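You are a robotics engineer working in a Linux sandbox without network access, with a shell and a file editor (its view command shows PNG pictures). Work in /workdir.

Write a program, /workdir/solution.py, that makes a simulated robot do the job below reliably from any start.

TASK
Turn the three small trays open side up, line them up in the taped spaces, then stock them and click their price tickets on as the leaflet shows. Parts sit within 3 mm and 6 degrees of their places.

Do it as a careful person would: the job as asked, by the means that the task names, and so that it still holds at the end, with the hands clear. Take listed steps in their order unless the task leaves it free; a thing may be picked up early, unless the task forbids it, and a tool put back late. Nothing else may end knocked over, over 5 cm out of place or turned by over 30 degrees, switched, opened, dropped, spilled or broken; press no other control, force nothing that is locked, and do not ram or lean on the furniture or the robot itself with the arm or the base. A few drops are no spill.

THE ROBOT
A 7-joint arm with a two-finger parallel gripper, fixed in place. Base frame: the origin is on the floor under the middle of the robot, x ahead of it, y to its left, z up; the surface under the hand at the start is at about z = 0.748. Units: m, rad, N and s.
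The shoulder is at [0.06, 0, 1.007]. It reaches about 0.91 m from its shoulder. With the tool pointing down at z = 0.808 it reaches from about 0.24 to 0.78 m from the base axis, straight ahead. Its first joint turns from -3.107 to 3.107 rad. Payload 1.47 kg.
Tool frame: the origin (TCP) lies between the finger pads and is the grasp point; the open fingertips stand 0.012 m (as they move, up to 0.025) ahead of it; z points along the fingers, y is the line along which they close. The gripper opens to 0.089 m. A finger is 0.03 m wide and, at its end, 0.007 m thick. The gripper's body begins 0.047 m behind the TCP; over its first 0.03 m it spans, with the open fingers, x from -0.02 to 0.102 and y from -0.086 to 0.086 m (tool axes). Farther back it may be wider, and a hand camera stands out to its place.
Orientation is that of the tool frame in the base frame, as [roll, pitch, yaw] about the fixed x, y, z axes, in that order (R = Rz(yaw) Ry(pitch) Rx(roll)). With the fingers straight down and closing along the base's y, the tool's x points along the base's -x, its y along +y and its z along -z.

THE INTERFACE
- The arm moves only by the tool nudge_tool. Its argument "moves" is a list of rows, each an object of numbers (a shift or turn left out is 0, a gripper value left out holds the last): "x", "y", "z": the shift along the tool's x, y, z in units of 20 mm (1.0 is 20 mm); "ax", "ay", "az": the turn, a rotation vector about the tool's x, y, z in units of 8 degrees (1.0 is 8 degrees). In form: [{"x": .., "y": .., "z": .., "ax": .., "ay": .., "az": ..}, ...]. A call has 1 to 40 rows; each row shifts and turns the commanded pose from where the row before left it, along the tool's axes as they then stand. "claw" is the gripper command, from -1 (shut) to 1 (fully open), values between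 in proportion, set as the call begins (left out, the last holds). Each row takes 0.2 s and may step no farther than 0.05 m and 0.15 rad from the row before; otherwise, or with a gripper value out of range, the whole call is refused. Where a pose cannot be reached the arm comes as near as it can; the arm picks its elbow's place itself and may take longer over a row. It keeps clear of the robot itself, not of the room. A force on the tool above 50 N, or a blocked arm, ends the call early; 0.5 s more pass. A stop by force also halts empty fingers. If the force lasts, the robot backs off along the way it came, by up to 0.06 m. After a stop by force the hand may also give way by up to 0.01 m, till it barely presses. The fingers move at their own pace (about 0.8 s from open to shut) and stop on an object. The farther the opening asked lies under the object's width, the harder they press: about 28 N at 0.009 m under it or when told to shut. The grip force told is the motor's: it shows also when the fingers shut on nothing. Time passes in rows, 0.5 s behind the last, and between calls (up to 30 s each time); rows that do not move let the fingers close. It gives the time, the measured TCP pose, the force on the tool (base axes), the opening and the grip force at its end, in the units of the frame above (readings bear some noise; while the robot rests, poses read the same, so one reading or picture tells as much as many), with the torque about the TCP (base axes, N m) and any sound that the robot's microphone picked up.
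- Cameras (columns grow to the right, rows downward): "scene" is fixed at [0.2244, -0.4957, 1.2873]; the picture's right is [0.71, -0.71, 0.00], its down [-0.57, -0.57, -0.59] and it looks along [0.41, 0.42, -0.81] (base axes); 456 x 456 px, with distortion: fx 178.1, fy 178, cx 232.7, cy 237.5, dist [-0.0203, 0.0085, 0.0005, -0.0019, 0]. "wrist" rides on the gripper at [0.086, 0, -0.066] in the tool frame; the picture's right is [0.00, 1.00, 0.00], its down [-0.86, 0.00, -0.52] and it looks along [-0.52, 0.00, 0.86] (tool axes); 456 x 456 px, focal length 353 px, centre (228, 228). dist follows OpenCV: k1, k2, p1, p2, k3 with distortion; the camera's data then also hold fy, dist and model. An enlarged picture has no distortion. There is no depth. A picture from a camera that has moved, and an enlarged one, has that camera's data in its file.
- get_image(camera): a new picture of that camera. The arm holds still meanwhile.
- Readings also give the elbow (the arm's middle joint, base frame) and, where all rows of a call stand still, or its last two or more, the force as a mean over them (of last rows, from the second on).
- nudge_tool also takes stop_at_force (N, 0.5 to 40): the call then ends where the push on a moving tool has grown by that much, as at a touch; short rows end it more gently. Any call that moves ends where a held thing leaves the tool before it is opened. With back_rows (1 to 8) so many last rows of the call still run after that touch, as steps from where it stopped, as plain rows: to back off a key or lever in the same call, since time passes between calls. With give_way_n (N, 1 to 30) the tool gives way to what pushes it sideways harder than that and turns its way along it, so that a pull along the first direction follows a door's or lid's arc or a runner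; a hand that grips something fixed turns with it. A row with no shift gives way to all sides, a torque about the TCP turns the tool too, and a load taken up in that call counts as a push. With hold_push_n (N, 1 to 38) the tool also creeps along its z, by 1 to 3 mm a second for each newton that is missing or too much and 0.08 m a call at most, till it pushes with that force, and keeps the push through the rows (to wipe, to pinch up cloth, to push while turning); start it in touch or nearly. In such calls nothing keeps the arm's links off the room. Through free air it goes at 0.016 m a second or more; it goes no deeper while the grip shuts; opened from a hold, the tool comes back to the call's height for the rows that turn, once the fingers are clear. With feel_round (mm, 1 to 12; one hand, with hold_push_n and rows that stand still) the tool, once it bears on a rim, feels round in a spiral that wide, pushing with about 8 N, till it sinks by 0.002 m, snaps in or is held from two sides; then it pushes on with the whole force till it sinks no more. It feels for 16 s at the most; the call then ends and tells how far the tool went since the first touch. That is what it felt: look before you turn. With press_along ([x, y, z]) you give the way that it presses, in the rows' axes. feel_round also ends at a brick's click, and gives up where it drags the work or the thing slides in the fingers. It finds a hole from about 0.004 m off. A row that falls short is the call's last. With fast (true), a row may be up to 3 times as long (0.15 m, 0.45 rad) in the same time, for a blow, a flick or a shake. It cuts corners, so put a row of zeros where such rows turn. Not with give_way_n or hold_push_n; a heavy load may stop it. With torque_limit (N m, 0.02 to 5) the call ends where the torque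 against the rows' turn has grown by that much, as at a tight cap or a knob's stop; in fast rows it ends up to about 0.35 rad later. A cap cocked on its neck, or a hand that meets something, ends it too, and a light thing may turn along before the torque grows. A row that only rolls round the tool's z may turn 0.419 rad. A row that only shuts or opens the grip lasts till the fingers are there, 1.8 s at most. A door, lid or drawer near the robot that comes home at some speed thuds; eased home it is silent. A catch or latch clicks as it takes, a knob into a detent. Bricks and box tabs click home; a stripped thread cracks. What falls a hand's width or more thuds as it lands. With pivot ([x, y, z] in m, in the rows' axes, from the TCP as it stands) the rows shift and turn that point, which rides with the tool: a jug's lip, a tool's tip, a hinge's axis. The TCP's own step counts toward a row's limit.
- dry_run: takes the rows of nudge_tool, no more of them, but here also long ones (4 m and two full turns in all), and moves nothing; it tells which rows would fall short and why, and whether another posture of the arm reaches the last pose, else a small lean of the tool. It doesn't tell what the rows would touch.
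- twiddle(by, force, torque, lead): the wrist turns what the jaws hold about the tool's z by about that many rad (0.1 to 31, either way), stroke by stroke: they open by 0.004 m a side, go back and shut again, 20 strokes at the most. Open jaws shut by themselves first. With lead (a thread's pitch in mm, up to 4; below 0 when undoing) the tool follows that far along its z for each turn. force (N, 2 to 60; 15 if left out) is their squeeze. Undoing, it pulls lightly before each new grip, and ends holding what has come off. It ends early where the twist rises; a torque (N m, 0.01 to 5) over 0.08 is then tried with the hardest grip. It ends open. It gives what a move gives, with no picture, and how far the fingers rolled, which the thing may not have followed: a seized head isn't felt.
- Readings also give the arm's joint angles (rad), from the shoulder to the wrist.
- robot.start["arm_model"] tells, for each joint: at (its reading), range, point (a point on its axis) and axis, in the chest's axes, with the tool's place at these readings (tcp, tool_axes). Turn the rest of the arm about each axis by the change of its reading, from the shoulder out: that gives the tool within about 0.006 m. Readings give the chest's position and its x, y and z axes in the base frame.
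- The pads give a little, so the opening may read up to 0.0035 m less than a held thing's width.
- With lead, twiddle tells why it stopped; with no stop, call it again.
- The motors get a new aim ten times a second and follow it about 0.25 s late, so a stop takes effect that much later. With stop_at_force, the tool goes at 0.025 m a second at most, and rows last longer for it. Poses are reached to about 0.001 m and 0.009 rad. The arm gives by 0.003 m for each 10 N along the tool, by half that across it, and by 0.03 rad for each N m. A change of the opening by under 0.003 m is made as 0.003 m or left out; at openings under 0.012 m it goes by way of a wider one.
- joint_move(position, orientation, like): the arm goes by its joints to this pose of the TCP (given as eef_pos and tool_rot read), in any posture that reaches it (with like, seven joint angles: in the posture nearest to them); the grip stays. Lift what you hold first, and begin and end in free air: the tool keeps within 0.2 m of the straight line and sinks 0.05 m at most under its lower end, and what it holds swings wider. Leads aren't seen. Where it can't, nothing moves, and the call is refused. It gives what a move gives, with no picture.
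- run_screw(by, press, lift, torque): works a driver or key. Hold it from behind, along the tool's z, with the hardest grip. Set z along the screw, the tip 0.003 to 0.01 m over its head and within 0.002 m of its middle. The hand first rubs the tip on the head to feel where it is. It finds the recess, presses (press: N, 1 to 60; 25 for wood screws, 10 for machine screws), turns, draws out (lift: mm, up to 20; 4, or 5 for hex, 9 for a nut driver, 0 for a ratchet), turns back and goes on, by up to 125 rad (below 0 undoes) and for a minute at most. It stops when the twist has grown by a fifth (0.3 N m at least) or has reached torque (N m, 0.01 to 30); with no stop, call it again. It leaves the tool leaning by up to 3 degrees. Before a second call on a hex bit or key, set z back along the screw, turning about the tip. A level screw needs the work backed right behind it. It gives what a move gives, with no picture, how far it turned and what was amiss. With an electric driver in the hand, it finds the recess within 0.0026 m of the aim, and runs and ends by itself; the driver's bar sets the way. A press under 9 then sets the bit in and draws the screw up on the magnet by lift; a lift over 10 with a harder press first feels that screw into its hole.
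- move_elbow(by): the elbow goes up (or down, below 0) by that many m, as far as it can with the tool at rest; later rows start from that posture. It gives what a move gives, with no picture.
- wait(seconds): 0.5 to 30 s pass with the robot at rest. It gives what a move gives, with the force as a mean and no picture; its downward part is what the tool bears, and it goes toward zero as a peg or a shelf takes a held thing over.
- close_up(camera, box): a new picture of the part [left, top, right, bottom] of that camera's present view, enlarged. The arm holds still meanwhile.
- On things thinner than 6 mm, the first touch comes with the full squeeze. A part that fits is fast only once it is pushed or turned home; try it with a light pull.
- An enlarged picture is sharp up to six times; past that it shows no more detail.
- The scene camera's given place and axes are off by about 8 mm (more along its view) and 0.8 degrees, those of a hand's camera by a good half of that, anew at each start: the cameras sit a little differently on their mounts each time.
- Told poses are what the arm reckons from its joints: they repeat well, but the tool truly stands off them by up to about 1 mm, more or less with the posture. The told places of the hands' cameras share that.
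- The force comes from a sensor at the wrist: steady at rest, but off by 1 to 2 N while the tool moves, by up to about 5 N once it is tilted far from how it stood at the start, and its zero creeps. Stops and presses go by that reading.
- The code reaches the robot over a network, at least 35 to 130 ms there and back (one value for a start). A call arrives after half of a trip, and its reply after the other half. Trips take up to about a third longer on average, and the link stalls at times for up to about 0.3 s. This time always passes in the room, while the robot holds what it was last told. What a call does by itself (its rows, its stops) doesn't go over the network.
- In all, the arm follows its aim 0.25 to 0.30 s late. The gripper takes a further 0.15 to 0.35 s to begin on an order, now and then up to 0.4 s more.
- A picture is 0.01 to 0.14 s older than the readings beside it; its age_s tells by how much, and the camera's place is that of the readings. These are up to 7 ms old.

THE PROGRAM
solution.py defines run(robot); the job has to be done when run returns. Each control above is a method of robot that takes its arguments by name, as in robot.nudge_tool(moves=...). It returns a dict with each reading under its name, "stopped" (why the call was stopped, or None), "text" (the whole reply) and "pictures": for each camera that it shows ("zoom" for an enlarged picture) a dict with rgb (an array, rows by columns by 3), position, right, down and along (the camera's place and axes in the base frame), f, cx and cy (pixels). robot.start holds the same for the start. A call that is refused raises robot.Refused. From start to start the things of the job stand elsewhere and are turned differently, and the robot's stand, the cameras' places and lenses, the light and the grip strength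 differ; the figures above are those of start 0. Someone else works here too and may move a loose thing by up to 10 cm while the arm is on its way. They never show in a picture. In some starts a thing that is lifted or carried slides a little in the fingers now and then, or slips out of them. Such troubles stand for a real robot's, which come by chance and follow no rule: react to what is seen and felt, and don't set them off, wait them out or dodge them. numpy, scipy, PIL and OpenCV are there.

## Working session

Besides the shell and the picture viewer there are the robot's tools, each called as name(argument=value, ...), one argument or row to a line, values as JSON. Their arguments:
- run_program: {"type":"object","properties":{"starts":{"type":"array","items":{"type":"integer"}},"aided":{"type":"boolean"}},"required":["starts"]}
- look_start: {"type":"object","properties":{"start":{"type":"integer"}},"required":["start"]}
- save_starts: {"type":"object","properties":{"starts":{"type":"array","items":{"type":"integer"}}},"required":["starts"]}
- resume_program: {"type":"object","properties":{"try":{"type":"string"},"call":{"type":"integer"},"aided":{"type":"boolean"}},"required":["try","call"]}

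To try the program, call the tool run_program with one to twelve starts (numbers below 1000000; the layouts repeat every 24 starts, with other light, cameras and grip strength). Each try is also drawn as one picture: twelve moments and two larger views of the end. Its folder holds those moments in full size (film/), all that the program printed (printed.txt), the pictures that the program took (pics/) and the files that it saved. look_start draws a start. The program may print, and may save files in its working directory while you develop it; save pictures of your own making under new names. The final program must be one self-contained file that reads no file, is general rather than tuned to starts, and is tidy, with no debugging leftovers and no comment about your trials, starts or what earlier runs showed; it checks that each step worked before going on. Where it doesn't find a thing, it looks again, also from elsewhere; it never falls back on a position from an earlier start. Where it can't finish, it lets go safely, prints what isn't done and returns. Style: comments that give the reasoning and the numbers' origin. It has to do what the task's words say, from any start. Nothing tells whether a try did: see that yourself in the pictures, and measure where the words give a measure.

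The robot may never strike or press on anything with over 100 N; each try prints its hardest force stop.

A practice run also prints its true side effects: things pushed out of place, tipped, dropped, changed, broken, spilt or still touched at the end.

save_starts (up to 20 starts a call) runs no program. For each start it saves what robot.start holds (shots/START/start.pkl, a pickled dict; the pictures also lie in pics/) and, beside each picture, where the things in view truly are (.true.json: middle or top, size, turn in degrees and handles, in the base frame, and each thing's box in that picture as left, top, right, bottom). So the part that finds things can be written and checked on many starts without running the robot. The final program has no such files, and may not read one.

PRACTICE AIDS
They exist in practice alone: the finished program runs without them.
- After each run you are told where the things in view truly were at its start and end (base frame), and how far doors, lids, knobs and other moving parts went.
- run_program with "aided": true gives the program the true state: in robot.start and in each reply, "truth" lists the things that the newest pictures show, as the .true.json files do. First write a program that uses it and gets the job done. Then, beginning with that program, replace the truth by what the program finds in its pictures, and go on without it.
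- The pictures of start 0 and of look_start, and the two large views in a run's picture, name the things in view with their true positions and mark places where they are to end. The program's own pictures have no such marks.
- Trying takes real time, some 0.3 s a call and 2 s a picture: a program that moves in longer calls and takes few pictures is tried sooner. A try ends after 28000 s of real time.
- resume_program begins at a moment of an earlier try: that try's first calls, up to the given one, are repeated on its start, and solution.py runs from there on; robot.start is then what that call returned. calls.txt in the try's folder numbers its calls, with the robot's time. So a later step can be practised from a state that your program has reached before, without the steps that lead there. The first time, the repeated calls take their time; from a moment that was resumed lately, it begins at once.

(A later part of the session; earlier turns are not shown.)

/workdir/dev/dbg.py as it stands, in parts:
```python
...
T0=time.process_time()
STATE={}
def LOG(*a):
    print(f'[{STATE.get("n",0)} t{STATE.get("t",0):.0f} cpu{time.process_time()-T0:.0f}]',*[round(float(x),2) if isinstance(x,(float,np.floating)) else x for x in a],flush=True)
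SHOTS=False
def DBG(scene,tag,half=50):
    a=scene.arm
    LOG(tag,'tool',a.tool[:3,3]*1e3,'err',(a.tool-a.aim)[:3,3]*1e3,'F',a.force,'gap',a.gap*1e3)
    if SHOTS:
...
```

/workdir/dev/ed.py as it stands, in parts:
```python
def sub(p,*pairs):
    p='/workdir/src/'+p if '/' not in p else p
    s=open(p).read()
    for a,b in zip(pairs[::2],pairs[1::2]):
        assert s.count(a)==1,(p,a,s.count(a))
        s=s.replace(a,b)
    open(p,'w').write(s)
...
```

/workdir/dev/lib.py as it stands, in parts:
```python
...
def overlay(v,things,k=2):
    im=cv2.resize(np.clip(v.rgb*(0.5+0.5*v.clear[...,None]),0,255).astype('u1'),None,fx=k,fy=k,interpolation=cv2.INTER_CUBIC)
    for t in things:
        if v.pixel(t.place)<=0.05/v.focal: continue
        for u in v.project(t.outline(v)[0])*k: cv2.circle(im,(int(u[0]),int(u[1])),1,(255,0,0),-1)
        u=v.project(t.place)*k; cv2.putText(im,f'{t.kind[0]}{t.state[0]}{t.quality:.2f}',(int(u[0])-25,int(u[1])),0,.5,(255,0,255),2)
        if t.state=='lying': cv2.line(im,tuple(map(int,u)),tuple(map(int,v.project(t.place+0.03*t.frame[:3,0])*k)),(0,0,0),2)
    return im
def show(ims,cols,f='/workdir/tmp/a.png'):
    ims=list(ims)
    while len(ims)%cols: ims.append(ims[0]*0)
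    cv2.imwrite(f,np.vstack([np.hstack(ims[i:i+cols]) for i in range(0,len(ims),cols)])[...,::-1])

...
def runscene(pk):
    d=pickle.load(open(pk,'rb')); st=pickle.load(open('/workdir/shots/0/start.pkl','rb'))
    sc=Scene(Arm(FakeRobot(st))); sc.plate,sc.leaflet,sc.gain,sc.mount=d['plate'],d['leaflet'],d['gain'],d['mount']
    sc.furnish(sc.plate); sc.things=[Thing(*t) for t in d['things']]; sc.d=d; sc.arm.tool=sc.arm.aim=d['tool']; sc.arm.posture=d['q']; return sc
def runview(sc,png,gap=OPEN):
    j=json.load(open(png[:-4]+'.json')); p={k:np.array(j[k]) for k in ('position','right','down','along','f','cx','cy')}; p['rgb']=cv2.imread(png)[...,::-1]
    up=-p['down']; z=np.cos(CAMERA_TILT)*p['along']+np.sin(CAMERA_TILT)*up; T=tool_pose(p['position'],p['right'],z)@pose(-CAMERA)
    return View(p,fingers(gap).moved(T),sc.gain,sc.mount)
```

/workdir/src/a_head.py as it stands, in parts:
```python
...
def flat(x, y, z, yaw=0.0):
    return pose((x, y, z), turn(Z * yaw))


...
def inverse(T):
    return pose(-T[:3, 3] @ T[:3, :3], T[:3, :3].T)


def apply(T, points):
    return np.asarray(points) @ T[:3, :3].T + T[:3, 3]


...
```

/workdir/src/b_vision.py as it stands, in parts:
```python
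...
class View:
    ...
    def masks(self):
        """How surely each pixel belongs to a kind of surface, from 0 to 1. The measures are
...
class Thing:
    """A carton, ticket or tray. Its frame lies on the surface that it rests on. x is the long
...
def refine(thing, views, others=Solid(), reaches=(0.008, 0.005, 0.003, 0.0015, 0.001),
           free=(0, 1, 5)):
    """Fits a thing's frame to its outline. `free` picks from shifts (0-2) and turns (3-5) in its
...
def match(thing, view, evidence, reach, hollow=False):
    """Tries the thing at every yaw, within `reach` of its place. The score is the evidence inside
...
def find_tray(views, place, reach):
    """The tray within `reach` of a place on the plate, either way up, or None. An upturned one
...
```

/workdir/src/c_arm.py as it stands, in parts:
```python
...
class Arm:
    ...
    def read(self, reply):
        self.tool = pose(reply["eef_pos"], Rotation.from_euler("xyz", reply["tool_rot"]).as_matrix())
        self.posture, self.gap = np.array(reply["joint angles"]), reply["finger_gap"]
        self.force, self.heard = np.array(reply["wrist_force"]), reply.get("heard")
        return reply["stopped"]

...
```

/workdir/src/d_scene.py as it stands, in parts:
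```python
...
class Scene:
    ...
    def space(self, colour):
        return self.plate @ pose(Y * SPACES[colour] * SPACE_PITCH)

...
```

```bash
cd /workdir; cat src/e_plan.py src/f_trays.py
```

```text
# ------------------------------------------------------------------------ taking and putting

LIFT = 0.085        # takes a thing from the bench 10 mm over the trays' handles


@dataclass(eq=False)
class Grip:
    """A way to take a thing: tool poses in its body's frame. The fingers shut at `tool`. If they
    meet the faces askew, the thing turns; `held` is where the tool is once it hangs in the hand."""
    cost: float
    width: float
    tool: np.ndarray
    held: np.ndarray


@dataclass(eq=False)
class Goal:
    """Where a thing is to rest, and its body's frame as the fingers let go."""
    cost: float
    thing: Thing
    body: np.ndarray


@dataclass(eq=False)
class Reach:
    """One end of a move: the hand's way down, its opening, and what the tightness there costs."""
    path: np.ndarray
    opening: float
    cost: float
    postures: np.ndarray = None


@dataclass(eq=False)
class Move:
    cost: float
    thing: Thing
    grip: Grip
    goal: Goal
    take: Reach
    put: Reach


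def pinch(cost, width, tip, y, z):
    """The grips, with the camera on either side, that have the fingertips' middle at `tip`."""
    tools = [tool_pose(tip - z * fingertip(width), side * y, z) for side in (1, -1)]
    return [Grip(cost, width, T, T) for T in tools]


def way_down(T):
    """From above to a tool pose, in the plane of the pads."""
    return between(shifted(T, LIFT * unit(Z - T[2, 1] * T[:3, 1])), T, 6)


def reach_for(scene, thing, body, T, width, *but):
    """The way down to a tool pose at a thing whose body's frame is `body`, with the opening that
    leaves the most room; None if there is no room. Gaps under 6 mm cost, but not those to the
    ground, whose height is known to a millimetre."""
    path = way_down(T)
    if not (scene.arm.model.in_reach(T) and scene.arm.model.in_reach(path[0])):
        return None
    others, own = scene.walls + scene.column + scene.solids(thing, *but), thing.shape.moved(body)
    shut = hand(width).moved(T)
    if (shut.spacing(scene.ground) < 0.0005 or own.spacing(others) < -0.004
            or PALM.moved(T).spacing(scene.stock()) < 0.003):
        return None
    most, rooms = shut.spacing(others, 0.006), []
    for side in (0.012, 0.0065, 0.004, 0.0018):
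        opening = round(min(width + 2 * side, OPEN), 4)
        swept = hand(opening).moved(path)
        if most > 0 and swept.spacing(scene.ground) > 0.0005:
            rooms.append((min(most, swept.spacing(others + own, 0.006)), opening))
            if rooms[-1][0] == most:
                break
    room, opening = max(rooms, default=(0, 0))
    return Reach(path, opening, (0.006 - room) / 0.002) if room > 0.0005 else None


def with_postures(scene, reach, near):
    postures = scene.postures_along(reach.path, near)
    if postures is None:
        return None
    return replace(reach, postures=postures, cost=reach.cost + scene.arm.model.strain(postures[-1], near))


def taking(scene, thing, grip, *but):
    """The hand's way to a grip, with the arm's postures, or None."""
    take = reach_for(scene, thing, thing.body, thing.body @ grip.tool, grip.width, *but)
    return with_postures(scene, take, scene.arm.posture) if take else None


def load_of(thing, grip):
    return thing.shape.moved(inverse(grip.held))


def plan_move(scene, thing, grips, goals, wanted=lambda goal: True):
    """The cheapest move of a thing by one of the grips to one of the goals, or None. A goal has to
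    be `wanted` too, which is asked last because it may take long."""
    best, goals, wanted = None, sorted(goals, key=lambda goal: goal.cost), lru_cache(None)(wanted)
    for grip in sorted(grips, key=lambda grip: grip.cost):
        if not goals or best and grip.cost + goals[0].cost >= best.cost:
            break
        take = taking(scene, thing, grip)
        for goal in goals if take else []:
            cost = grip.cost + take.cost + goal.cost
            if best and cost >= best.cost:
                break
            put = reach_for(scene, thing, goal.body, goal.body @ grip.held, grip.width)
            if not put or best and cost + put.cost >= best.cost or not wanted(goal):
                continue
            put = with_postures(scene, put, take.postures[0])
            if not put or best and cost + put.cost >= best.cost:
                continue
            body = hand(grip.width) + load_of(thing, grip)
            if next(scene.routes(take.postures[0], put.postures[0], body, thing), None):
                best = Move(cost + put.cost, thing, grip, goal, take, put)
    return best


def free_goals(scene, thing, state):
    """Goals on the bench behind the plate and beside its ends. Those with much room round them,
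    near the thing, and 0.55 m from the shoulder (where the hand can lean any way) are cheapest."""
    spots = [(x, y) for x in (0.17, 0.205) for y in np.arange(-0.52, 0.53, 0.04)]
    spots += [(x, y) for x in np.arange(-0.11, 0.14, 0.04) for y in (-0.51, 0.51)]
    others, patch = scene.walls + scene.solids(thing), Solid.of(((-0.04, -0.04, 0), (0.04, 0.04, 0.05)))
    goals = []
    for x, y in spots:
        spot = scene.plate @ pose((x, y, -PLATE_THICK))
        room, place = patch.moved(spot).spacing(others, 0.04), spot[:3, 3]
        if room > 0.015:
            radius = np.linalg.norm((place - scene.arm.model.shoulder)[:2])
            cost = 30 * (0.04 - room) + 3 * apart(spot, thing.frame) + 8 * abs(radius - 0.55)
            for degrees in range(0, 360, 30):
                resting = replace(thing, state=state, frame=spot @ spun(Z * degrees * DEG))
                goals.append(Goal(cost, resting, resting.body))
    return goals


def holds(arm, width):
    """Whether the fingers are shut on something that wide. The pads give by up to 3.5 mm."""
    return max(width - 0.0045, 0.001) < arm.gap < width + 0.003


def take(scene, move):
    """Shuts the fingers on the thing. A last picture on the way shows whether it is still there;
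    being at a slant, that picture is true to 3 mm only."""
    arm, thing, path = scene.arm, move.thing, move.take.path
    scene.travel(path[0], move.take.postures[0])
    arm.grip(move.take.opening)
    view, others = scene.snap(), scene.obstacles(thing)
    fit = refine(thing, [view], others, reaches=(0.003, 0.0015, 0.001))
    share, coloured = cover(fit, view, others)
    LOG('hover', fit.quality, share, coloured, (inverse(thing.frame) @ fit.frame)[:2, 3] * 1e3, wrap(yaw_of(fit.frame) - yaw_of(thing.frame)) / DEG); SHOW(scene, view, [fit], 'hover')
    if share > 0.3 and (fit.quality < 0.45 or coloured < 0.25 or not near(fit.frame, thing.frame, 0.004, 5)):
        scene.notice(view)
        raise Trouble(f"the {thing} isn't where it was")
    arm.slide(path[1])
    if arm.slide(path[-1], step=0.004, stop_at_force=5) and apart(arm.tool, path[-1]) > 0.003:
        raise Trouble(f"the fingers met something at the {thing}")
    arm.grip(0)
    DBG(scene, 'shut')
    if not 0.5 * move.grip.width < arm.gap < move.grip.width + 0.012:
        raise Trouble(f"the fingers missed the {thing}")
    scene.renew(thing, None)


def bring(scene, move):
    """Lifts the held thing and carries it over its place."""
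    arm = scene.arm
    arm.slide(move.take.path[-2], step=0.005)
    arm.slide(move.take.path[0], step=0.015)
    DBG(scene, 'lifted')
    if holds(arm, move.grip.width):
        scene.travel(move.put.path[0], move.put.postures[0], load_of(move.thing, move.grip))
    if not holds(arm, move.grip.width):
        raise Trouble(f"the {move.thing} has slipped")


def let_go(scene, move):
    arm = scene.arm
    DBG(scene, 'put')
    arm.grip(move.put.opening)
    scene.renew(None, move.goal.thing)
    arm.slide(move.put.path[-2], step=0.006)
    arm.slide(move.put.path[0], step=0.02)


def put(scene, move):
    """Sets the held thing down. It is let go 0.5 mm over its place: pressing it on would push it
    aside, as the arm gives askew."""
    arm, path = scene.arm, shifted(move.put.path, 0.0005 * Z)
    arm.slide(path[1])
    if arm.slide(path[-2], step=0.005, stop_at_force=5) or (
            arm.slide(path[-1], step=0.002, stop_at_force=3) and apart(arm.tool, path[-1]) > 0.012):
        raise Trouble(f"the {move.thing} met something over its place")
    let_go(scene, move)


def carry(scene, move, finish=put):
    """Makes a move. If it fails with the thing still in the hand, that goes back where it was.
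    For a small correction the thing is raised by just 2 mm."""
    arm, start, end = scene.arm, move.take.path[-1], move.put.path[-1]
    LOG('MOVE', move.thing.kind, move.thing.colour, move.thing.state, '->', move.goal.thing.state, 'cost', move.cost, 'grip', move.grip.cost, 'tilt', np.arccos(-move.take.path[-1][2, 2]) / DEG, np.arccos(-move.put.path[-1][2, 2]) / DEG, 'open', move.take.opening * 1e3, move.put.opening * 1e3, 'rooms', move.take.cost, move.put.cost, 'from', apply(inverse(scene.plate), move.thing.place) * 1e3, 'to', apply(inverse(scene.plate), move.goal.thing.place) * 1e3)
    take(scene, move)
    if finish is put and apart(start, end) < 0.012 and np.linalg.norm(twist(start, end)) < 15 * DEG:
        arm.slide(shifted(start, 0.002 * Z), shifted(end, 0.002 * Z), shifted(end, 0.0005 * Z), step=0.002)
        return let_go(scene, move)
    try:
        bring(scene, move)
        finish(scene, move)
    except Trouble:
        if arm.opening == 0 and holds(arm, move.grip.width):
            arm.slide(shifted(arm.tool, Z * max(0.005, move.put.path[0][2, 3] - arm.tool[2, 3])), step=0.01)
            scene.travel(move.take.path[0], move.take.postures[0], load_of(move.thing, move.grip))
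            put(scene, replace(move, goal=Goal(0, move.thing, move.thing.body), put=move.take))
        raise


# ----------------------------------------------------------------------------------- the trays

# An upturned tray stands on its handles, so its long rims are 14 mm off the plate. One finger goes
# under the far rim and levers it up while the studs hold the near rim; the other finger then shuts
# on the wall, and the hand swings the tray over.
STAGE_X = STUD_X + 0.094            # the tray's middle for that: its rim 9 mm from the studs
RIM_DEPTH = 0.022                   # how far the fingers reach over the rim
# The tray's angle, the hand's pitch (degrees), and how far the finger has been pushed in.
LEVER = ((5, 50, 0.002), (10, 48, 0.004), (15, 46, 0.008), (22, 43, 0.016), (30, 39, 0.022),
         (40, 34, 0.025), (50, 30, 0.025))
# As steep as leaves the upper finger 4 mm over the tray: the hand then clears the cartons behind.
HOOK_PITCH, HOOK_HEIGHT = 51, 0.0078


def see_tray(scene, colour):
    """Looks at the tray of that space from above, and from elsewhere if it doesn't show."""
    old, middle = scene.all("tray", colour)[0], scene.space(colour)[:3, 3]
    for place, distance, lean in ((old.place, 0.33, 0), (middle, 0.42, 12), (middle, 0.42, -15)):
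        scene.go_look(place + 0.01 * X, distance, leaned(Z, 0, lean * DEG))
        view = scene.snap()
        tray = refine(old, [view], reaches=(0.003, 0.0015, 0.001))
        if tray.quality < 0.9:
            tray = find_tray([view], place, 0.1)
        if tray:
            tray = scene.renew(old, replace(tray, colour=colour, frame=facing(tray.frame, scene.plate)))
            scene.notice(view)
            LOG('seen', colour, tray.state, (inverse(scene.space(colour)) @ tray.frame)[:2, 3] * 1e3, wrap(yaw_of(tray.frame) - yaw_of(scene.plate), np.pi) / DEG, tray.quality)
            return tray
    raise Trouble(f"the tray of the {colour} space isn't to be seen")


def drag_tray(scene, tray, goal):
    """Presses both open fingertips on an upturned tray and slides it. They hold better on the
    plastic than the tray does on the plate, but creep, so the slide is quick and a little long."""
    arm = scene.arm
    way, angle = (goal - tray.frame)[:3, 3], wrap(yaw_of(goal) - yaw_of(tray.frame))
    beyond = shifted(goal, 0.03 * way) @ spun(Z * (0.06 * angle + np.clip(angle, -1.5 * DEG, 1.5 * DEG)))
    for side in (1, -1):
        touch = tool_pose(Z * (TRAY_HEIGHT + fingertip(OPEN)), -side * Y, -Z)
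        start, end = tray.frame @ touch, beyond @ touch
        path = [shifted(start, 0.07 * Z), start, end, shifted(end, 0.07 * Z)]
        postures = scene.posture_for(path, hand(OPEN), scene.obstacles(*scene.all("tray")), 0.001)
        if postures is not None:
            break
    else:
        raise Trouble("the tray can't be reached to slide it")
    scene.travel(path[0], postures[0])
    arm.slide(shifted(start, 0.015 * Z))
    if arm.slide(shifted(start, 0.003 * Z), step=0.003, stop_at_force=5):
        raise Trouble("the fingers met something over the tray")
    depth, free = 0.0, arm.force[2]
    for _ in range(3):      # the arm gives by 0.3 mm for each newton
        depth += min(0.003, 0.0003 * (10 - arm.force[2] + free))
        arm.slide(shifted(start, -depth * Z), step=0.003)
        LOG('pressed', depth * 1e3, (arm.tool - start)[:3, 3] * 1e3, arm.force)
        if arm.force[2] - free > 6:
            break
    arm.slide(shifted(end, -depth * Z), step=0.012)
    LOG('dragged', (arm.tool - end)[:3, 3] * 1e3, arm.force)
    scene.renew(tray, replace(tray, frame=goal))
    arm.slide(path[-1])


def at_rim(frame, point, pitch, gap, camera, depth=0.0):
    """The tool pointing back over a tray and down by `pitch` degrees, with the lower pad's face
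    on a point (in the tray's frame) and its tip `depth` past it."""
    z = -np.cos(pitch * DEG) * X - np.sin(pitch * DEG) * Z
    up = np.cross(Y, z)
    return frame @ tool_pose(point + up * gap / 2 - z * (fingertip(gap) - depth), camera * up, z)


def raised_rim(degrees):
    """The far rim of an upturned tray at that angle. The tray first tips over the ends of its
    handles, 22 mm from its middle, and from 14 degrees on over the near rim."""
    half, lean = TRAY_RIM[0], turn(-Y * degrees * DEG)
    if degrees < 14:
        return lean @ (half + 0.022, 0, HANDLE) - 0.022 * X
    return lean @ (2 * half, 0, 0) - (half + 0.0015) * X


def flip_tray(scene, tray, goal):
    arm = scene.arm
    tip = np.array([TRAY_RIM[0] + 0.004, 0, HOOK_HEIGHT])
    rim = raised_rim(LEVER[-1][0]) - LEVER[-1][2] * X
    for camera in (1, -1):
        hook = at_rim(tray.frame, tip, HOOK_PITCH, OPEN, camera)
        lever = [at_rim(tray.frame, tip - 0.011 * X, HOOK_PITCH, OPEN, camera)]
        lever += [at_rim(tray.frame, raised_rim(angle) - push * X, pitch, OPEN, camera, 0.011)
                  for angle, pitch, push in LEVER]
        # The lower pad stays where it is while the hand shuts.
        shut = [(gap, at_rim(tray.frame, rim, LEVER[-1][1], gap, camera, 0.011)) for gap in (0.062, 0.036)]
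        lifted = shifted(shut[-1][1], 0.032 * Z)
        over = shifted(lifted, 0.01 * Z) @ spun(X * camera * 20 * DEG)
        # The tray hangs nearly level when the hand is 8 degrees past upright.
        down = at_rim(goal, np.array([-0.075, 0, 0.047]), 98, 0.004, camera, RIM_DEPTH)
        above = shifted(down, 0.10 * Z)
        path = [shifted(hook, 0.09 * Z), hook, *lever, lifted, over, *between(over, above, 5)[1:], down]
        postures = scene.posture_for(path, hand(0.004), scene.obstacles(tray), 0.001)
        if postures is not None and hand(OPEN).moved([hook, *lever]).spacing(scene.obstacles(tray)) > 0:
            break
    else:
        raise Trouble("the tray's rim can't be reached")
    scene.travel(path[0], postures[0])
    arm.slide(shifted(hook, 0.012 * Z), step=0.02)
    if arm.slide(hook, step=0.003, stop_at_force=6) and apart(arm.tool, hook) > 0.003:
        raise Trouble("the finger met something beside the tray")
    arm.slide(lever[0], step=0.003)
    arm.slide(*lever[1:], step=0.006)
    DBG(scene, 'levered')
    for gap, T in shut:
        arm.slide(T, step=0.005, claw=arm.claw(gap))
    arm.grip(0)
    arm.slide(lifted, step=0.004)
    DBG(scene, 'lifted')
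    if not 0.001 < arm.gap < 0.008:
        raise Trouble("the tray's wall isn't between the fingers")
    arm.slide(over, above, step=0.012)
    DBG(scene, 'above')
    arm.slide(shifted(down, 0.018 * Z), step=0.015)
    arm.slide(shifted(down, -0.004 * Z), step=0.002, stop_at_force=3)
    DBG(scene, 'down')
    arm.grip(0.016)
    scene.renew(tray, replace(tray, state="up", frame=goal))
    arm.slide(arm.aim @ pose(-0.07 * Z), step=0.015)


def shift_tray(scene, tray, goal):
    """Pinches a long wall of an upright tray, which leans out by 14 degrees, and slides it."""
    arm, opening = scene.arm, 0.018
    for half, camera in product((spun(Z * np.pi), np.eye(4)), (1, -1)):
        wall = at_rim(half, np.array([-0.0778, 0, 0.047]), 104, 0.004, camera, RIM_DEPTH)
        start, end = tray.frame @ wall, goal @ wall
        path = [start @ pose(-0.07 * Z), start, end, end @ pose(-0.07 * Z)]
        postures = scene.posture_for(path, hand(opening), scene.obstacles(tray), 0.001)
        if postures is not None:
            break
    else:
        raise Trouble("the tray's wall can't be reached")
    scene.travel(path[0], postures[0])
    arm.grip(opening)
    arm.slide(start @ pose(-0.032 * Z))
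    if arm.slide(start, step=0.004, stop_at_force=4):
        raise Trouble("the fingers met something at the tray's wall")
    arm.grip(0)
    DBG(scene, 'pinched')
    if arm.slide(end, step=0.003, stop_at_force=12):
        raise Trouble("the tray is caught on something")
    DBG(scene, 'shifted')
    arm.grip(opening)
    scene.renew(tray, replace(tray, frame=goal))
    arm.slide(path[-1], step=0.015)


def stage(scene, colour):
    """Where an upturned tray is turned over; the outer ones stand 10 mm aside to make room."""
    return scene.space(colour) @ pose((STAGE_X, 0.010 * SPACES[colour], 0))


def stage_tray(scene, colour):
    for _ in range(4):
        tray = see_tray(scene, colour)
        if tray.state == "up" or near(tray.frame, stage(scene, colour), 0.004, 3):
            return tray
        drag_tray(scene, tray, stage(scene, colour))
    raise Trouble("the tray doesn't slide to where it is to be turned")


def turn_tray(scene, colour):
    for _ in range(3):
        tray = stage_tray(scene, colour)
        if tray.state == "up":
            return
        flip_tray(scene, tray, scene.space(colour))
    raise Trouble("the tray doesn't turn over")


def line_up_tray(scene, colour):
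    """The tray has to be within 3 mm, and pictures are true to about half a millimetre."""
    for allowed in (0.0016, 0.0016, 0.0020, 0.0024, 0.0024):
        tray = see_tray(scene, colour)
        if tray.state == "down":
            turn_tray(scene, colour)
        elif near(tray.frame, scene.space(colour), allowed, 1.2):
            return
        else:
            shift_tray(scene, tray, scene.space(colour))
    raise Trouble("the tray doesn't come to its space")
```

```bash
cd /workdir; cat src/g_cartons.py src/h_tickets.py src/z_run.py; cat dev/ed.py; cat dev/saved.py; cat dev/lib.py
```

```text
# --------------------------------------------------------------------------------- the cartons

SLOTS = (0, 1, -1)


def carton_grips(carton):
    """Across the carton from above, 20 mm deep, or 6.5 mm deep, with the thin fingertips alone,
    where it is tight. For far cartons the hand tilts along them; last of all it rolls across."""
    _, width, height = CARTON[carton.colour]
    grips = []
    for tilt, along, deep in product(range(-60, 61, 12), (0, 0.02, -0.02), (True, False)):
        z = turn(Y * tilt * DEG) @ -Z
        depth = 0.020 if deep else 0.008 * -z[2] - 0.007 * abs(z[0]) - 0.0015     # the rib stays out
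        middle = np.array([along, 0, height - depth / 2])       # of the pads' hold
        cost = abs(tilt) / 24 + 2 * bool(along) + 4 * (not deep)
        for grip in pinch(cost, width, middle + z * depth / 2 / -z[2], Y, z) if depth > 0 else []:
            for roll in (0, 8, -8, 16, -16, 22, -22) if deep else (0,):
                askew = pose(middle) @ spun(X * roll * DEG) @ pose(-middle)
                grips.append(replace(grip, cost=cost + abs(roll) / 3, tool=askew @ grip.tool))
    return grips


def slot(scene, colour, number):
    """A carton's place in its tray: halfway between where the tray is and where it should be."""
    tray, space = scene.all("tray", colour)[0], scene.space(colour)
    return between(facing(tray.frame, space), space, 3)[1] @ pose((0, number * CARTON_PITCH, TRAY_FLOOR))


def slot_goals(carton, frame, asides=(0,)):
    """The place, either way round. Set down a little aside, a carton needs a second move."""
    frames = [(2.5 * bool(aside), frame @ flat(0, aside, 0, yaw)) for aside in asides for yaw in (0, np.pi)]
    return [Goal(cost, replace(carton, frame=frame), frame) for cost, frame in frames]


def carton_at(scene, colour, frame):
    """The carton of that colour that is nearer to this place than to the next, or None."""
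    return next((carton for carton in scene.all("carton", colour)
                 if near(carton.frame, frame, CARTON_PITCH / 2 - 0.002, 45)), None)


def fetch_carton(scene, colour, frame):
    """Brings the loose carton that is easiest to take. If none can be brought in one move, one is
    first set down where it can be taken from straight above."""
    def loose():
        placed = [carton_at(scene, colour, slot(scene, colour, number)) for number in SLOTS]
        return [carton for carton in scene.all("carton", colour) if carton not in placed]

    def easiest(cartons):
        for goals_of in (lambda carton: slot_goals(carton, frame, (0, 0.004, -0.004)), lambda carton: free_goals(scene, carton, "up")):
            moves = [plan_move(scene, carton, carton_grips(carton), goals_of(carton)) for carton in cartons]
            if any(moves):
                return min(filter(None, moves), key=lambda move: move.cost)
        return None

    scene.search(loose, f"a {colour} carton")
    move = easiest(loose())
    place = (move.thing if move else loose()[0]).place
    scene.look(place, 0.30)
    seen = [carton for carton in loose() if np.linalg.norm(carton.place - place) < 0.04]
    if not seen:
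        scene.look(place, 0.45)
        raise Trouble(f"the {colour} carton isn't where it was")
    move = easiest(seen)
    if move:
        carry(scene, move)
    else:
        make_room(scene, seen[0].solid, 0.04, seen[0])


def stock_tray(scene, colour):
    """Fills the middle place first, and puts a carton right before the next one stands beside it.
    A carton has to be within 3 mm and 6 degrees; the aim is half of that."""
    for tries in range(12):
        line_up_tray(scene, colour)
        frames = [slot(scene, colour, number) for number in SLOTS]
        places = [(frame, carton_at(scene, colour, frame)) for frame in frames]
        allowed = 0.0015 if tries < 6 else 0.0022
        LOG('stock', colour, [((inverse(frame) @ carton.frame)[:2, 3] * 1e3, round(float(off_by(frame, carton.frame)[1] / DEG), 1), round(carton.quality, 2)) for frame, carton in places if carton])
        wrong = [(frame, carton) for frame, carton in places
                 if not (carton and near(carton.frame, frame, allowed, 3))]
        if not wrong:
            return
        frame, carton = min(wrong, key=lambda place: place[1] is None)
        filled = Thing("carton", colour, "up", frame).solid
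        if any(thing.solid.spacing(filled) < 0.002 for thing in scene.loose(carton)):
            make_room(scene, filled, 0.002, carton)
        elif carton:
            move = plan_move(scene, carton, carton_grips(carton), slot_goals(carton, frame))
            if move:
                carry(scene, move)
            else:
                make_room(scene, carton.solid, 0.02, carton)
        else:
            fetch_carton(scene, colour, frame)
    raise Trouble(f"the {colour} cartons don't come to their places")


# --------------------------------------------------------------------------------- the tickets

# A lying ticket is taken by its ends and stood up on the bench, then taken by the faces of its
# card and pressed on the studs. Its label is on the +x side of its body.
SKIM = 0.0015       # how near a fingertip's corner comes to the bench
FINGER_HALF = 0.015


def pressing_grips():
    """By the card's faces, with the fingertips on the foot: they can't slip under the push."""
    return pinch(0, CARD, Z * (FOOT_HEIGHT + 0.0008), X, -Z)


def raising_grips():
    """By the ends, from a slant, so that the hand leans the other way once the ticket stands. One
    corner of the fingertips skims the bench before, the other one after."""
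    grips = []
    for tilt in (60, 52, 44, 36, 28):
        turned = turn(-Y * (np.pi / 2 + LYING - tilt * DEG))
        z, edge = turned @ -Z, turned @ X * FINGER_HALF
        height = SKIM + edge[2]
        lying_up = LAID[2, :3]
        x = (SKIM - LAID[2, 3] - lying_up @ (edge + height * Z)) / lying_up[0]
        grips += pinch(abs(tilt - 50) / 16, TICKET_LENGTH, np.array([x, 0, height]), Y, z)
    return grips


def ticket_grips(ticket):
    """Grips for moving a ticket as it is: by its ends, or else across its card or its foot."""
    grips = []
    for tilt in np.arange(-60, 61, 15) * DEG:
        cost, corner = abs(tilt) * 2, FINGER_HALF * abs(np.sin(tilt))
        z, edge = turn(Y * tilt) @ -Z, turn(Y * tilt) @ X
        if ticket.state == "up":
            grips += pinch(cost + 1, TICKET_LENGTH, Z * (SKIM + corner), Y, z)
            for y in (0, 0.02, -0.02):
                tip = np.array([0, y, FOOT_HEIGHT + SKIM + corner])
                grips += pinch(cost + 50 * abs(y), CARD, tip, X, turn(X * tilt) @ -Z)
            continue
        for shift in (0, 0.008, 0.016, 0.024):
            # Unshifted, the fingertips' lower corner goes under the foot.
            tip = np.array([shift - 0.017 - 0.012 * np.sign(tilt) * edge[0], 0, SKIM + corner])
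            grips += pinch(cost + 100 * shift, TICKET_LENGTH, apply(inverse(LAID), tip), Y, z @ LAID[:3, :3])
        for y, over in product((0, 0.02, -0.02), (SKIM, 2 * SKIM)):
            tip = np.array([-CARD / 2 - over - corner, y, FOOT_HEIGHT / 2])
            grips += pinch(cost + 1000 * over + 50 * abs(y), FOOT_HEIGHT, tip, Z, turn(Z * tilt) @ X)
    return grips


def standing_goals(scene, ticket):
    """On a free spot. It may be let go leaning: it falls back on its foot from up to 30 degrees."""
    edge = X * FOOT_WIDTH / 2
    return [Goal(goal.cost + lean / 10, goal.thing, goal.body @ pose(edge) @ spun(Y * lean * DEG) @ pose(-edge))
            for goal in free_goals(scene, ticket, "up") for lean in (0, 7, 14)]


def make_room(scene, solid, gap, *but):
    """Sets the nearest loose thing that is within `gap` of a solid down on a free spot."""
    for thing in sorted(scene.loose(*but), key=lambda thing: thing.solid.spacing(solid, gap)):
        if thing.solid.spacing(solid, gap) < gap:
            grips = carton_grips(thing) if thing.kind == "carton" else ticket_grips(thing)
            move = plan_move(scene, thing, grips, free_goals(scene, thing, thing.state),
                             lambda goal: goal.thing.solid.spacing(solid, 1) > gap + 0.02)
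            if move:
                return carry(scene, move)
    raise Trouble("there is no room for the hand")


def studs(scene, colour):
    """The frame of a ticket that is clicked on, with its label to the shopper."""
    return scene.space(colour) @ flat(STUD_X, 0, 0, np.pi)


def see_ticket(scene, colour):
    """Looks at a ticket from above and from both sides, which tells how it lies or faces."""
    def known():
        return max(scene.all("ticket", colour), key=lambda ticket: ticket.quality, default=None)

    scene.search(known, f"the {colour} ticket")
    place = known().place
    views = [scene.look(place, 0.28)]
    if not known() or apart(known().frame, pose(place)) > 0.05:
        scene.look(place, 0.45)
        raise Trouble(f"the {colour} ticket isn't where it was")
    ticket = known()
    for side in (0, np.pi):
        scene.go_look(ticket.place, 0.28, leaned(Z, yaw_of(ticket.frame) + side, 28 * DEG))
        views.append(scene.snap())
    others = scene.obstacles(*scene.all("ticket", colour))
    trials = [replace(ticket, state=state, frame=ticket.frame @ spun(Z * half))
              for state, half in (("up", 0), ("lying", 0), ("lying", np.pi))]
    fits = [refine(trial, views, others) for trial in trials]
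    best = max(fits, key=lambda fit: fit.quality)
    LOG('ticket', colour, best.state, [f.quality for f in fits], apply(inverse(scene.plate), best.place) * 1e3, yaw_of(best.frame) / DEG, (inverse(ticket.frame) @ best.frame)[:2, 3] * 1e3)
    if best.state == "up" and label_side(best, views) < 0:
        best = replace(best, frame=best.frame @ spun(Z * np.pi))
    for i, view in enumerate(views): SHOW(scene, view, [best], f'ticket{i}')
    if best.quality < 0.65:
        raise Trouble(f"the {colour} ticket can't be made out")
    scene.things = [thing for thing in scene.things if thing not in scene.all("ticket", colour)] + [best]
    return best


def label_side(ticket, views):
    """Above zero if a standing ticket's label is on the +x side of its frame."""
    face = np.stack(np.meshgrid(0, np.linspace(-0.025, 0.025, 21), np.linspace(0.018, 0.042, 9)), -1)[:, 0]
    score = 0.0
    for view in views:
        toward = unit(view.eye - ticket.place) @ ticket.frame[:3, 0]
        coloured = view.at(view.masks[ticket.colour], apply(ticket.frame, face + np.sign(toward) * CARD / 2 * X))
        if abs(toward) > 0.2:
            score += toward * (0.65 - mean_of(coloured.ravel()))
    return score


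def stand_ticket(scene, ticket):
    """Stands a ticket where it can be taken by its faces. If one move can't do that, it is first
    laid where and how the hand can stand it up."""
    def can_take(grips):
        return lambda goal: any(taking(scene, goal.thing, grip, ticket) for grip in grips)

    if ticket.state == "up":
        move = plan_move(scene, ticket, ticket_grips(ticket), free_goals(scene, ticket, "up"),
                         can_take(pressing_grips()))
    else:
        move = (plan_move(scene, ticket, raising_grips(), standing_goals(scene, ticket),
                          can_take(pressing_grips()))
                or plan_move(scene, ticket, ticket_grips(ticket), free_goals(scene, ticket, "lying"),
                             can_take(raising_grips())))
    if move:
        carry(scene, move)
    else:
        make_room(scene, ticket.solid, 0.04, ticket)


def push_on(arm, seat, free):
    """Pushes the held ticket down, 4 N harder with each step, until it snaps (at about 22 N). The
    aim yields to side forces, so the studs' chamfers lead it. Gives whether it is on the studs:
    there it sinks to 1.2 mm over its seat, while on top of them it stays at 7 mm."""
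    for _ in range(20):
        push, entered = arm.force - free, (arm.tool - seat)[2, 3] < 0.0035
        LOG('press', (arm.tool - seat)[:3, 3] * 1e3, arm.force, arm.heard)
        if push[2] > (33 if entered else 10):
            break
        last = arm.heard == "snap"
        arm.slide(shifted(arm.aim, push * (1.2e-4, 1.2e-4, 0) - 0.0015 * Z), pressing=True)
        if last:
            break
    return entered


def click(scene, move):
    """Presses the held ticket on its studs, and tries it with a pull of 4 to 8 N (it comes off at
    17 N). Its place in the hand is less sure along the card than across."""
    arm, seat = scene.arm, move.put.path[-1]
    for along, across in ((0, 0), (2, 0), (-2, 0), (0, 2), (0, -2), (4, 0), (-4, 0)):
        above = shifted(seat @ pose((along / 1000, across / 1000, 0)), (STUD_HEIGHT + 0.003) * Z)
        arm.slide(above, step=0.015)
        free = arm.force
        arm.slide(shifted(above, -0.005 * Z), step=0.002, stop_at_force=8)
        if push_on(arm, seat, free):
            break
        arm.slide(shifted(arm.tool, 0.003 * Z), pressing=True)
    else:
        raise Trouble(f"the {move.thing} doesn't find its studs")
    seated = arm.tool
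    arm.slide(seated, shifted(seated, 0.003 * Z), step=0.005, pressing=True)
    LOG('pull', (seated - seat)[:3, 3] * 1e3, (arm.tool - seated)[:3, 3] * 1e3, arm.force, arm.heard)
    if (arm.tool - seated)[2, 3] > 0.001:
        raise Trouble(f"the {move.thing} hasn't clicked on")
    arm.slide(seated)
    let_go(scene, move)
    scene.clicked.add(move.thing.colour)


def fit_ticket(scene, colour):
    seat = studs(scene, colour)
    for _ in range(7):
        ticket = see_ticket(scene, colour)
        if (colour in scene.clicked and ticket.state == "up" and near(ticket.frame, seat, 0.003, 3)
                and ticket.frame[:3, 0] @ seat[:3, 0] > 0):
            return
        scene.clicked.discard(colour)
        seated = replace(ticket, state="up", frame=seat)
        if any(thing.solid.spacing(seated.solid) < 0.02 for thing in scene.loose(ticket)):
            make_room(scene, seated.solid, 0.02, ticket)
            continue
        move = ticket.state == "up" and plan_move(scene, ticket, pressing_grips(), [Goal(0, seated, seat)])
        if move:
            carry(scene, move, click)
        else:
            stand_ticket(scene, ticket)
    raise Trouble(f"the {colour} ticket doesn't come on its studs")


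# ------------------------------------------------------------------------------------- the job

TRIES = 6


def steps(scene):
    """The job's steps in their order: what each is to do, and the function that does it. The outer
    trays make room first, and the middle one is turned first."""
    listed = [("find the plate", scene.get_bearings), ("look over the bench", scene.survey)]
    for words, step, colours in (
            ("slide the tray for the {} cartons to where it is turned", stage_tray, ("green", "blue", "yellow")),
            ("turn the tray for the {} cartons", turn_tray, ("yellow", "green", "blue")),
            ("line up the tray for the {} cartons", line_up_tray, SPACES),
            ("stock the {} cartons", stock_tray, SPACES),
            ("click the {} ticket on", fit_ticket, SPACES),
            ("check the {} cartons and their tray", stock_tray, SPACES)):
        listed += [(words.format(colour), partial(step, scene, colour)) for colour in colours]
    return listed


def attempt(scene, words, step):
    for _ in range(TRIES):
        try:
            LOG('STEP', words)
            step()
            return True
        except Trouble as trouble:
            print(f"Trying to {words}: {trouble}.")
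            scene.back_off()
    return False


def run(robot):
    scene = Scene(Arm(robot))
    left = steps(scene)
    while left and attempt(scene, *left[0]):
        left.pop(0)
    print("Not done: " + "; ".join(words for words, _ in left) + "." if left else "All done.")
def sub(p,*pairs):
    p='/workdir/src/'+p if '/' not in p else p
    s=open(p).read()
    for a,b in zip(pairs[::2],pairs[1::2]):
        assert s.count(a)==1,(p,a,s.count(a))
        s=s.replace(a,b)
    open(p,'w').write(s)
def cut(p,a,b,new):
    p='/workdir/src/'+p if '/' not in p else p
    s=open(p).read(); i=s.index(a); j=s.index(b,i) if b else len(s)
    open(p,'w').write(s[:i]+new+s[j:])
import sys,pickle,numpy as np,json,glob,os
d=pickle.load(open(sys.argv[1],'rb')); d.pop('before',None)
np.set_printoptions(precision=8,threshold=10**6)
n=int(sys.argv[2]) if len(sys.argv)>2 else int(sys.argv[1][-8:-4])-1
run=os.path.dirname(sys.argv[1]); start=run.split('_start')[1]
j=json.load(open([f for f in sorted(glob.glob(f'/workdir/runs/*_start{start}/pics/000_scene.json'))][0]))
open('/workdir/tmp/saved.py','w').write('array=np.array\nSAVED='+repr(d)+f'\nSTATE["n"]={n}\nSCENECAM.update({{k:np.array(v) for k,v in '+repr({k:j[k] for k in ('position','right','down','along','f','cx','cy')})+'.items()})\n')
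print('resume',os.path.basename(run),n)
import glob,pickle,time,sys
for f in sorted(glob.glob('/workdir/src/*.py')): exec(compile(open(f).read(),f,'exec'))
np.set_printoptions(precision=2,suppress=True,linewidth=200)
CAL=pickle.load(open('/workdir/data/cal.pkl','rb'))
def loadv(s,t='t',cal=True):
    log,st=pickle.load(open(f'/workdir/data/{t}{s}.pkl','rb')); x,g=CAL[s]; V=[]
    if not cal: g=white_balance(log[1:4])
    for p in log: V.append(View(p,fingers(OPEN).moved(pose(p['p'],p['R'])),g,x[:6]*cal))
    return V,flat(x[6],x[7],x[9],x[8]),st
def overlay(v,things,k=2):
    im=cv2.resize(np.clip(v.rgb*(0.5+0.5*v.clear[...,None]),0,255).astype('u1'),None,fx=k,fy=k,interpolation=cv2.INTER_CUBIC)
    for t in things:
        if v.pixel(t.place)<=0.05/v.focal: continue
        for u in v.project(t.outline(v)[0])*k: cv2.circle(im,(int(u[0]),int(u[1])),1,(255,0,0),-1)
        u=v.project(t.place)*k; cv2.putText(im,f'{t.kind[0]}{t.state[0]}{t.quality:.2f}',(int(u[0])-25,int(u[1])),0,.5,(255,0,255),2)
        if t.state=='lying': cv2.line(im,tuple(map(int,u)),tuple(map(int,v.project(t.place+0.03*t.frame[:3,0])*k)),(0,0,0),2)
    return im
def show(ims,cols,f='/workdir/tmp/a.png'):
    ims=list(ims)
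    while len(ims)%cols: ims.append(ims[0]*0)
    cv2.imwrite(f,np.vstack([np.hstack(ims[i:i+cols]) for i in range(0,len(ims),cols)])[...,::-1])

class FakeRobot:
    class Refused(Exception): pass
    def __init__(s,st): s.start=st
def offline(s):
    V,pl,st=loadv(s); p2,m,L=pickle.load(open('/workdir/data/cal2.pkl','rb'))[s]
    sc=Scene(Arm(FakeRobot(st))); sc.plate=p2; sc.leaflet=L; sc.mount=m; sc.furnish(p2)
    for v in V: v.remount(m)
    return sc,V
def pack(T): return [(t.kind,t.colour,t.state,t.frame,t.quality) for t in T]
def loaded(s):
    sc,V=offline(s); sc.things=[Thing(*t) for t in pickle.load(open('/workdir/data/things.pkl','rb'))[s]]; return sc
import json,os
def runscene(pk):
    d=pickle.load(open(pk,'rb')); st=pickle.load(open('/workdir/shots/0/start.pkl','rb'))
    sc=Scene(Arm(FakeRobot(st))); sc.plate,sc.leaflet,sc.gain,sc.mount=d['plate'],d['leaflet'],d['gain'],d['mount']
    sc.furnish(sc.plate); sc.things=[Thing(*t) for t in d['things']]; sc.d=d; sc.arm.tool=sc.arm.aim=d['tool']; sc.arm.posture=d['q']; return sc
def runview(sc,png,gap=OPEN):
    j=json.load(open(png[:-4]+'.json')); p={k:np.array(j[k]) for k in ('position','right','down','along','f','cx','cy')}; p['rgb']=cv2.imread(png)[...,::-1]
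    up=-p['down']; z=np.cos(CAMERA_TILT)*p['along']+np.sin(CAMERA_TILT)*up; T=tool_pose(p['position'],p['right'],z)@pose(-CAMERA)
    return View(p,fingers(gap).moved(T),sc.gain,sc.mount)
```

```bash
cd /workdir; python - <<'E'
exec(open('dev/ed.py').read())
sub('/workdir/dev/dbg.py',"for x in a],flush=True)","for x in a],flush=True,file=LOGF)","STATE={}\n","STATE={}\nLOGF=open('log.txt','w')\n_print=print\ndef print(*a,**k):\n    _print(*a,**k)\n    if 'file' not in k: LOG('PRINT',*a)\n")
E
ls runs | tail -14; ls runs/042_start4 | head -50; cut -c1-260 runs/042_start4/printed.txt | head -60
```

```text
040_start0
041_start0
042_start1
042_start10
042_start11
042_start12
042_start2
042_start3
042_start4
042_start5
042_start6
042_start7
042_start8
042_start9
calls.txt
film
film.png
n0031.jpg
n0031.pkl
n0033.jpg
n0033.pkl
n0035.jpg
n0035.pkl
n0037.jpg
n0037.pkl
n0039.jpg
n0039.pkl
n0041.jpg
n0041.pkl
n0043.jpg
n0043.pkl
pics
printed.txt
solution.py
[0 t0 cpu0] STEP find the plate
[29 t40 cpu13] STEP look over the bench
[41 t65 cpu15] STEP slide the tray for the green cartons to where it is turned
[43 t69 cpu16] seen green down [-2.4 59.6] -4.87 0.93
[47 t75 cpu16] pressed 3.0 [ 0.1  0.1 -2.1] [ 0.2 -0.5  1.8]
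[48 t76 cpu16] pressed 5.49 [ 1.3 -0.  -2.9] [-0.2 -1.8  4.9]
[49 t76 cpu16] pressed 7.05 [ 1.4 -0.1 -3.2] [ 0.4 -2.2  6.7]
[50 t78 cpu16] dragged [ 0.9  1.1 -5.3] [1.3 2.  4.1]
Trying to slide the tray for the green cartons to where it is turned: the tray of the green space isn't to be seen.
[58 t90 cpu19] STEP slide the tray for the green cartons to where it is turned
Trying to slide the tray for the green cartons to where it is turned: the tray of the green space isn't to be seen.
[65 t100 cpu22] STEP slide the tray for the green cartons to where it is turned
Trying to slide the tray for the green cartons to where it is turned: the tray of the green space isn't to be seen.
[72 t110 cpu25] STEP slide the tray for the green cartons to where it is turned
Trying to slide the tray for the green cartons to where it is turned: the tray of the green space isn't to be seen.
[79 t121 cpu28] STEP slide the tray for the green cartons to where it is turned
Trying to slide the tray for the green cartons to where it is turned: the tray of the green space isn't to be seen.
[86 t131 cpu31] STEP slide the tray for the green cartons to where it is turned
Trying to slide the tray for the green cartons to where it is turned: the tray of the green space isn't to be seen.
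Not done: slide the tray for the green cartons to where it is turned; slide the tray for the blue cartons to where it is turned; slide the tray for the yellow cartons to where it is turned; turn the tray for the yellow cartons; turn the tray for the green cart
```

```bash
cd /workdir; ls runs/042_start4/pics | tr '\n' ' '; cat dev/mont.py
```

```text
000_scene.json 000_scene.png 000_wrist.json 000_wrist.png 005_wrist.json 005_wrist.png 007_wrist.json 007_wrist.png 009_wrist.json 009_wrist.png 014_wrist.json 014_wrist.png 018_wrist.json 018_wrist.png 020_wrist.json 020_wrist.png 023_wrist.json 023_wrist.png 026_wrist.json 026_wrist.png 031_wrist.json 031_wrist.png 035_wrist.json 035_wrist.png 038_wrist.json 038_wrist.png 040_wrist.json 040_wrist.png 042_wrist.json 042_wrist.png 045_wrist.json 045_wrist.png 047_wrist.json 047_wrist.png 050_wrist.json 050_wrist.png 052_wrist.json 052_wrist.png 064_wrist.json 064_wrist.png 067_wrist.json 067_wrist.png 069_wrist.json 069_wrist.png 073_wrist.json 073_wrist.png 075_wrist.json 075_wrist.png 078_wrist.json 078_wrist.png 082_wrist.json 082_wrist.png 084_wrist.json 084_wrist.png 086_wrist.json 086_wrist.png 090_wrist.json 090_wrist.png 093_wrist.json 093_wrist.png 095_wrist.json 095_wrist.png 099_wrist.json 099_wrist.png 101_wrist.json 101_wrist.png 103_wrist.json 103_wrist.png 107_wrist.json 107_wrist.png 109_wrist.json 109_wrist.png 111_wrist.json 111_wrist.png import sys,glob
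from PIL import Image, ImageDraw
def mont(fs,out,cols=3,size=600):
    rows=(len(fs)+cols-1)//cols
    im=Image.new('RGB',(cols*size,rows*size))
    for i,f in enumerate(fs):
        a=Image.open(f).convert('RGB'); s=size/max(a.size); a=a.resize((int(a.size[0]*s),int(a.size[1]*s)),Image.LANCZOS)
        ImageDraw.Draw(a).text((4,4),f.split('/')[-1],fill='red')
        im.paste(a,((i%cols)*size,(i//cols)*size))
    im.save(out)
if __name__=='__main__':
    mont(sys.argv[3:],'tmp/a.png',int(sys.argv[1]),int(sys.argv[2]))
```

```bash
cd /workdir; d=runs/042_start4/pics; python dev/mont.py 2 560 $d/052_wrist.png $d/064_wrist.png $d/067_wrist.png $d/069_wrist.png
```

```text
(no output)
```

View /workdir/tmp/a.png

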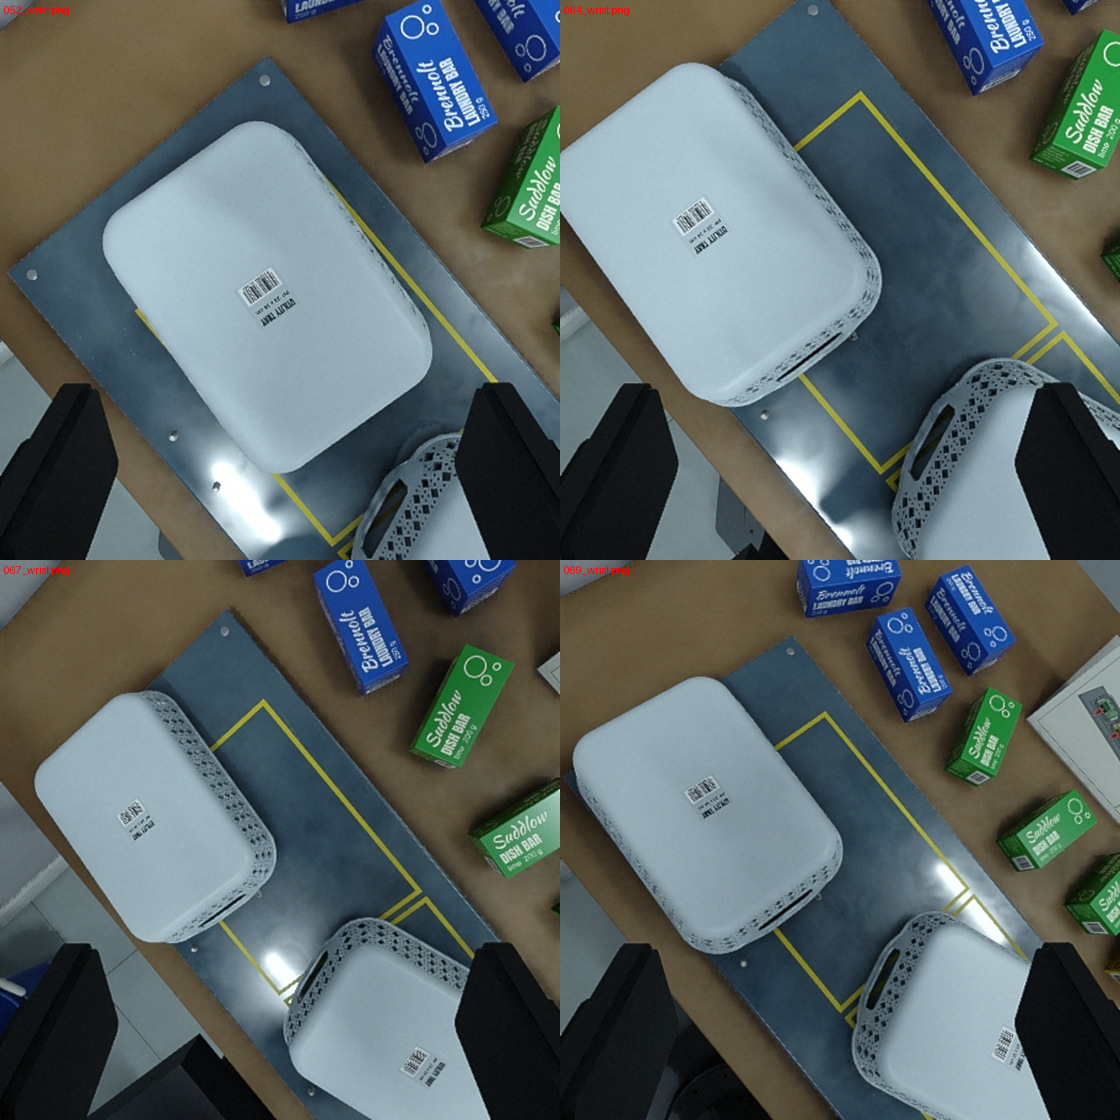

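```bash
cd /workdir; sed -n 40,56p runs/042_start4/calls.txt | cut -c1-200; cat > tmp/q.py <<'E'
exec(open('dev/lib.py').read())
sc=runscene('runs/042_start4/n0043.pkl')
vs=[runview(sc,f'runs/042_start4/pics/{n}_wrist.png') for n in ('064','067','069')]
sp=sc.space('green')
t=find_tray(vs[2:],apply(sp,(-0.09,0.08,0)),0.1); print(t and t.quality)
t=Thing('tray','green','down',sp@flat(-0.09,0.08,0,0))
for w in (0.06,0.015): t=match(t,vs[2],vs[2].masks['pale'],w)[0][1]
for free in ((0,1,5),(0,1,2,3,4,5)):
    f=refine(t,vs,free=free); T=inverse(sp)@f.frame
    print(f.quality,T[:3,3]*1e3,Rotation.from_matrix(T[:3,:3]).as_euler('xyz',degrees=True))
show([overlay(v,[f],1) for v in vs],3)
E
python tmp/q.py
```

```text
40 65.4 s joint_move
41 65.5 s get_image
42 68.6 s joint_move
43 68.6 s get_image
44 70.8 s joint_move
45 71.8 s nudge_tool
46 73.5 s nudge_tool
47 74.7 s nudge_tool
48 75.5 s nudge_tool
49 76.3 s nudge_tool
50 78.0 s nudge_tool
51 79.2 s nudge_tool
52 81.1 s joint_move
53 81.1 s get_image
54 83.8 s joint_move
55 83.8 s get_image
56 86.3 s joint_move
None
0.41652613827993257 [-62.25  90.28   0.  ] [  0.     0.   176.54]
0.9930675909878682 [-63.44  95.35  -8.08] [  3.7    0.15 177.1 ]
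```

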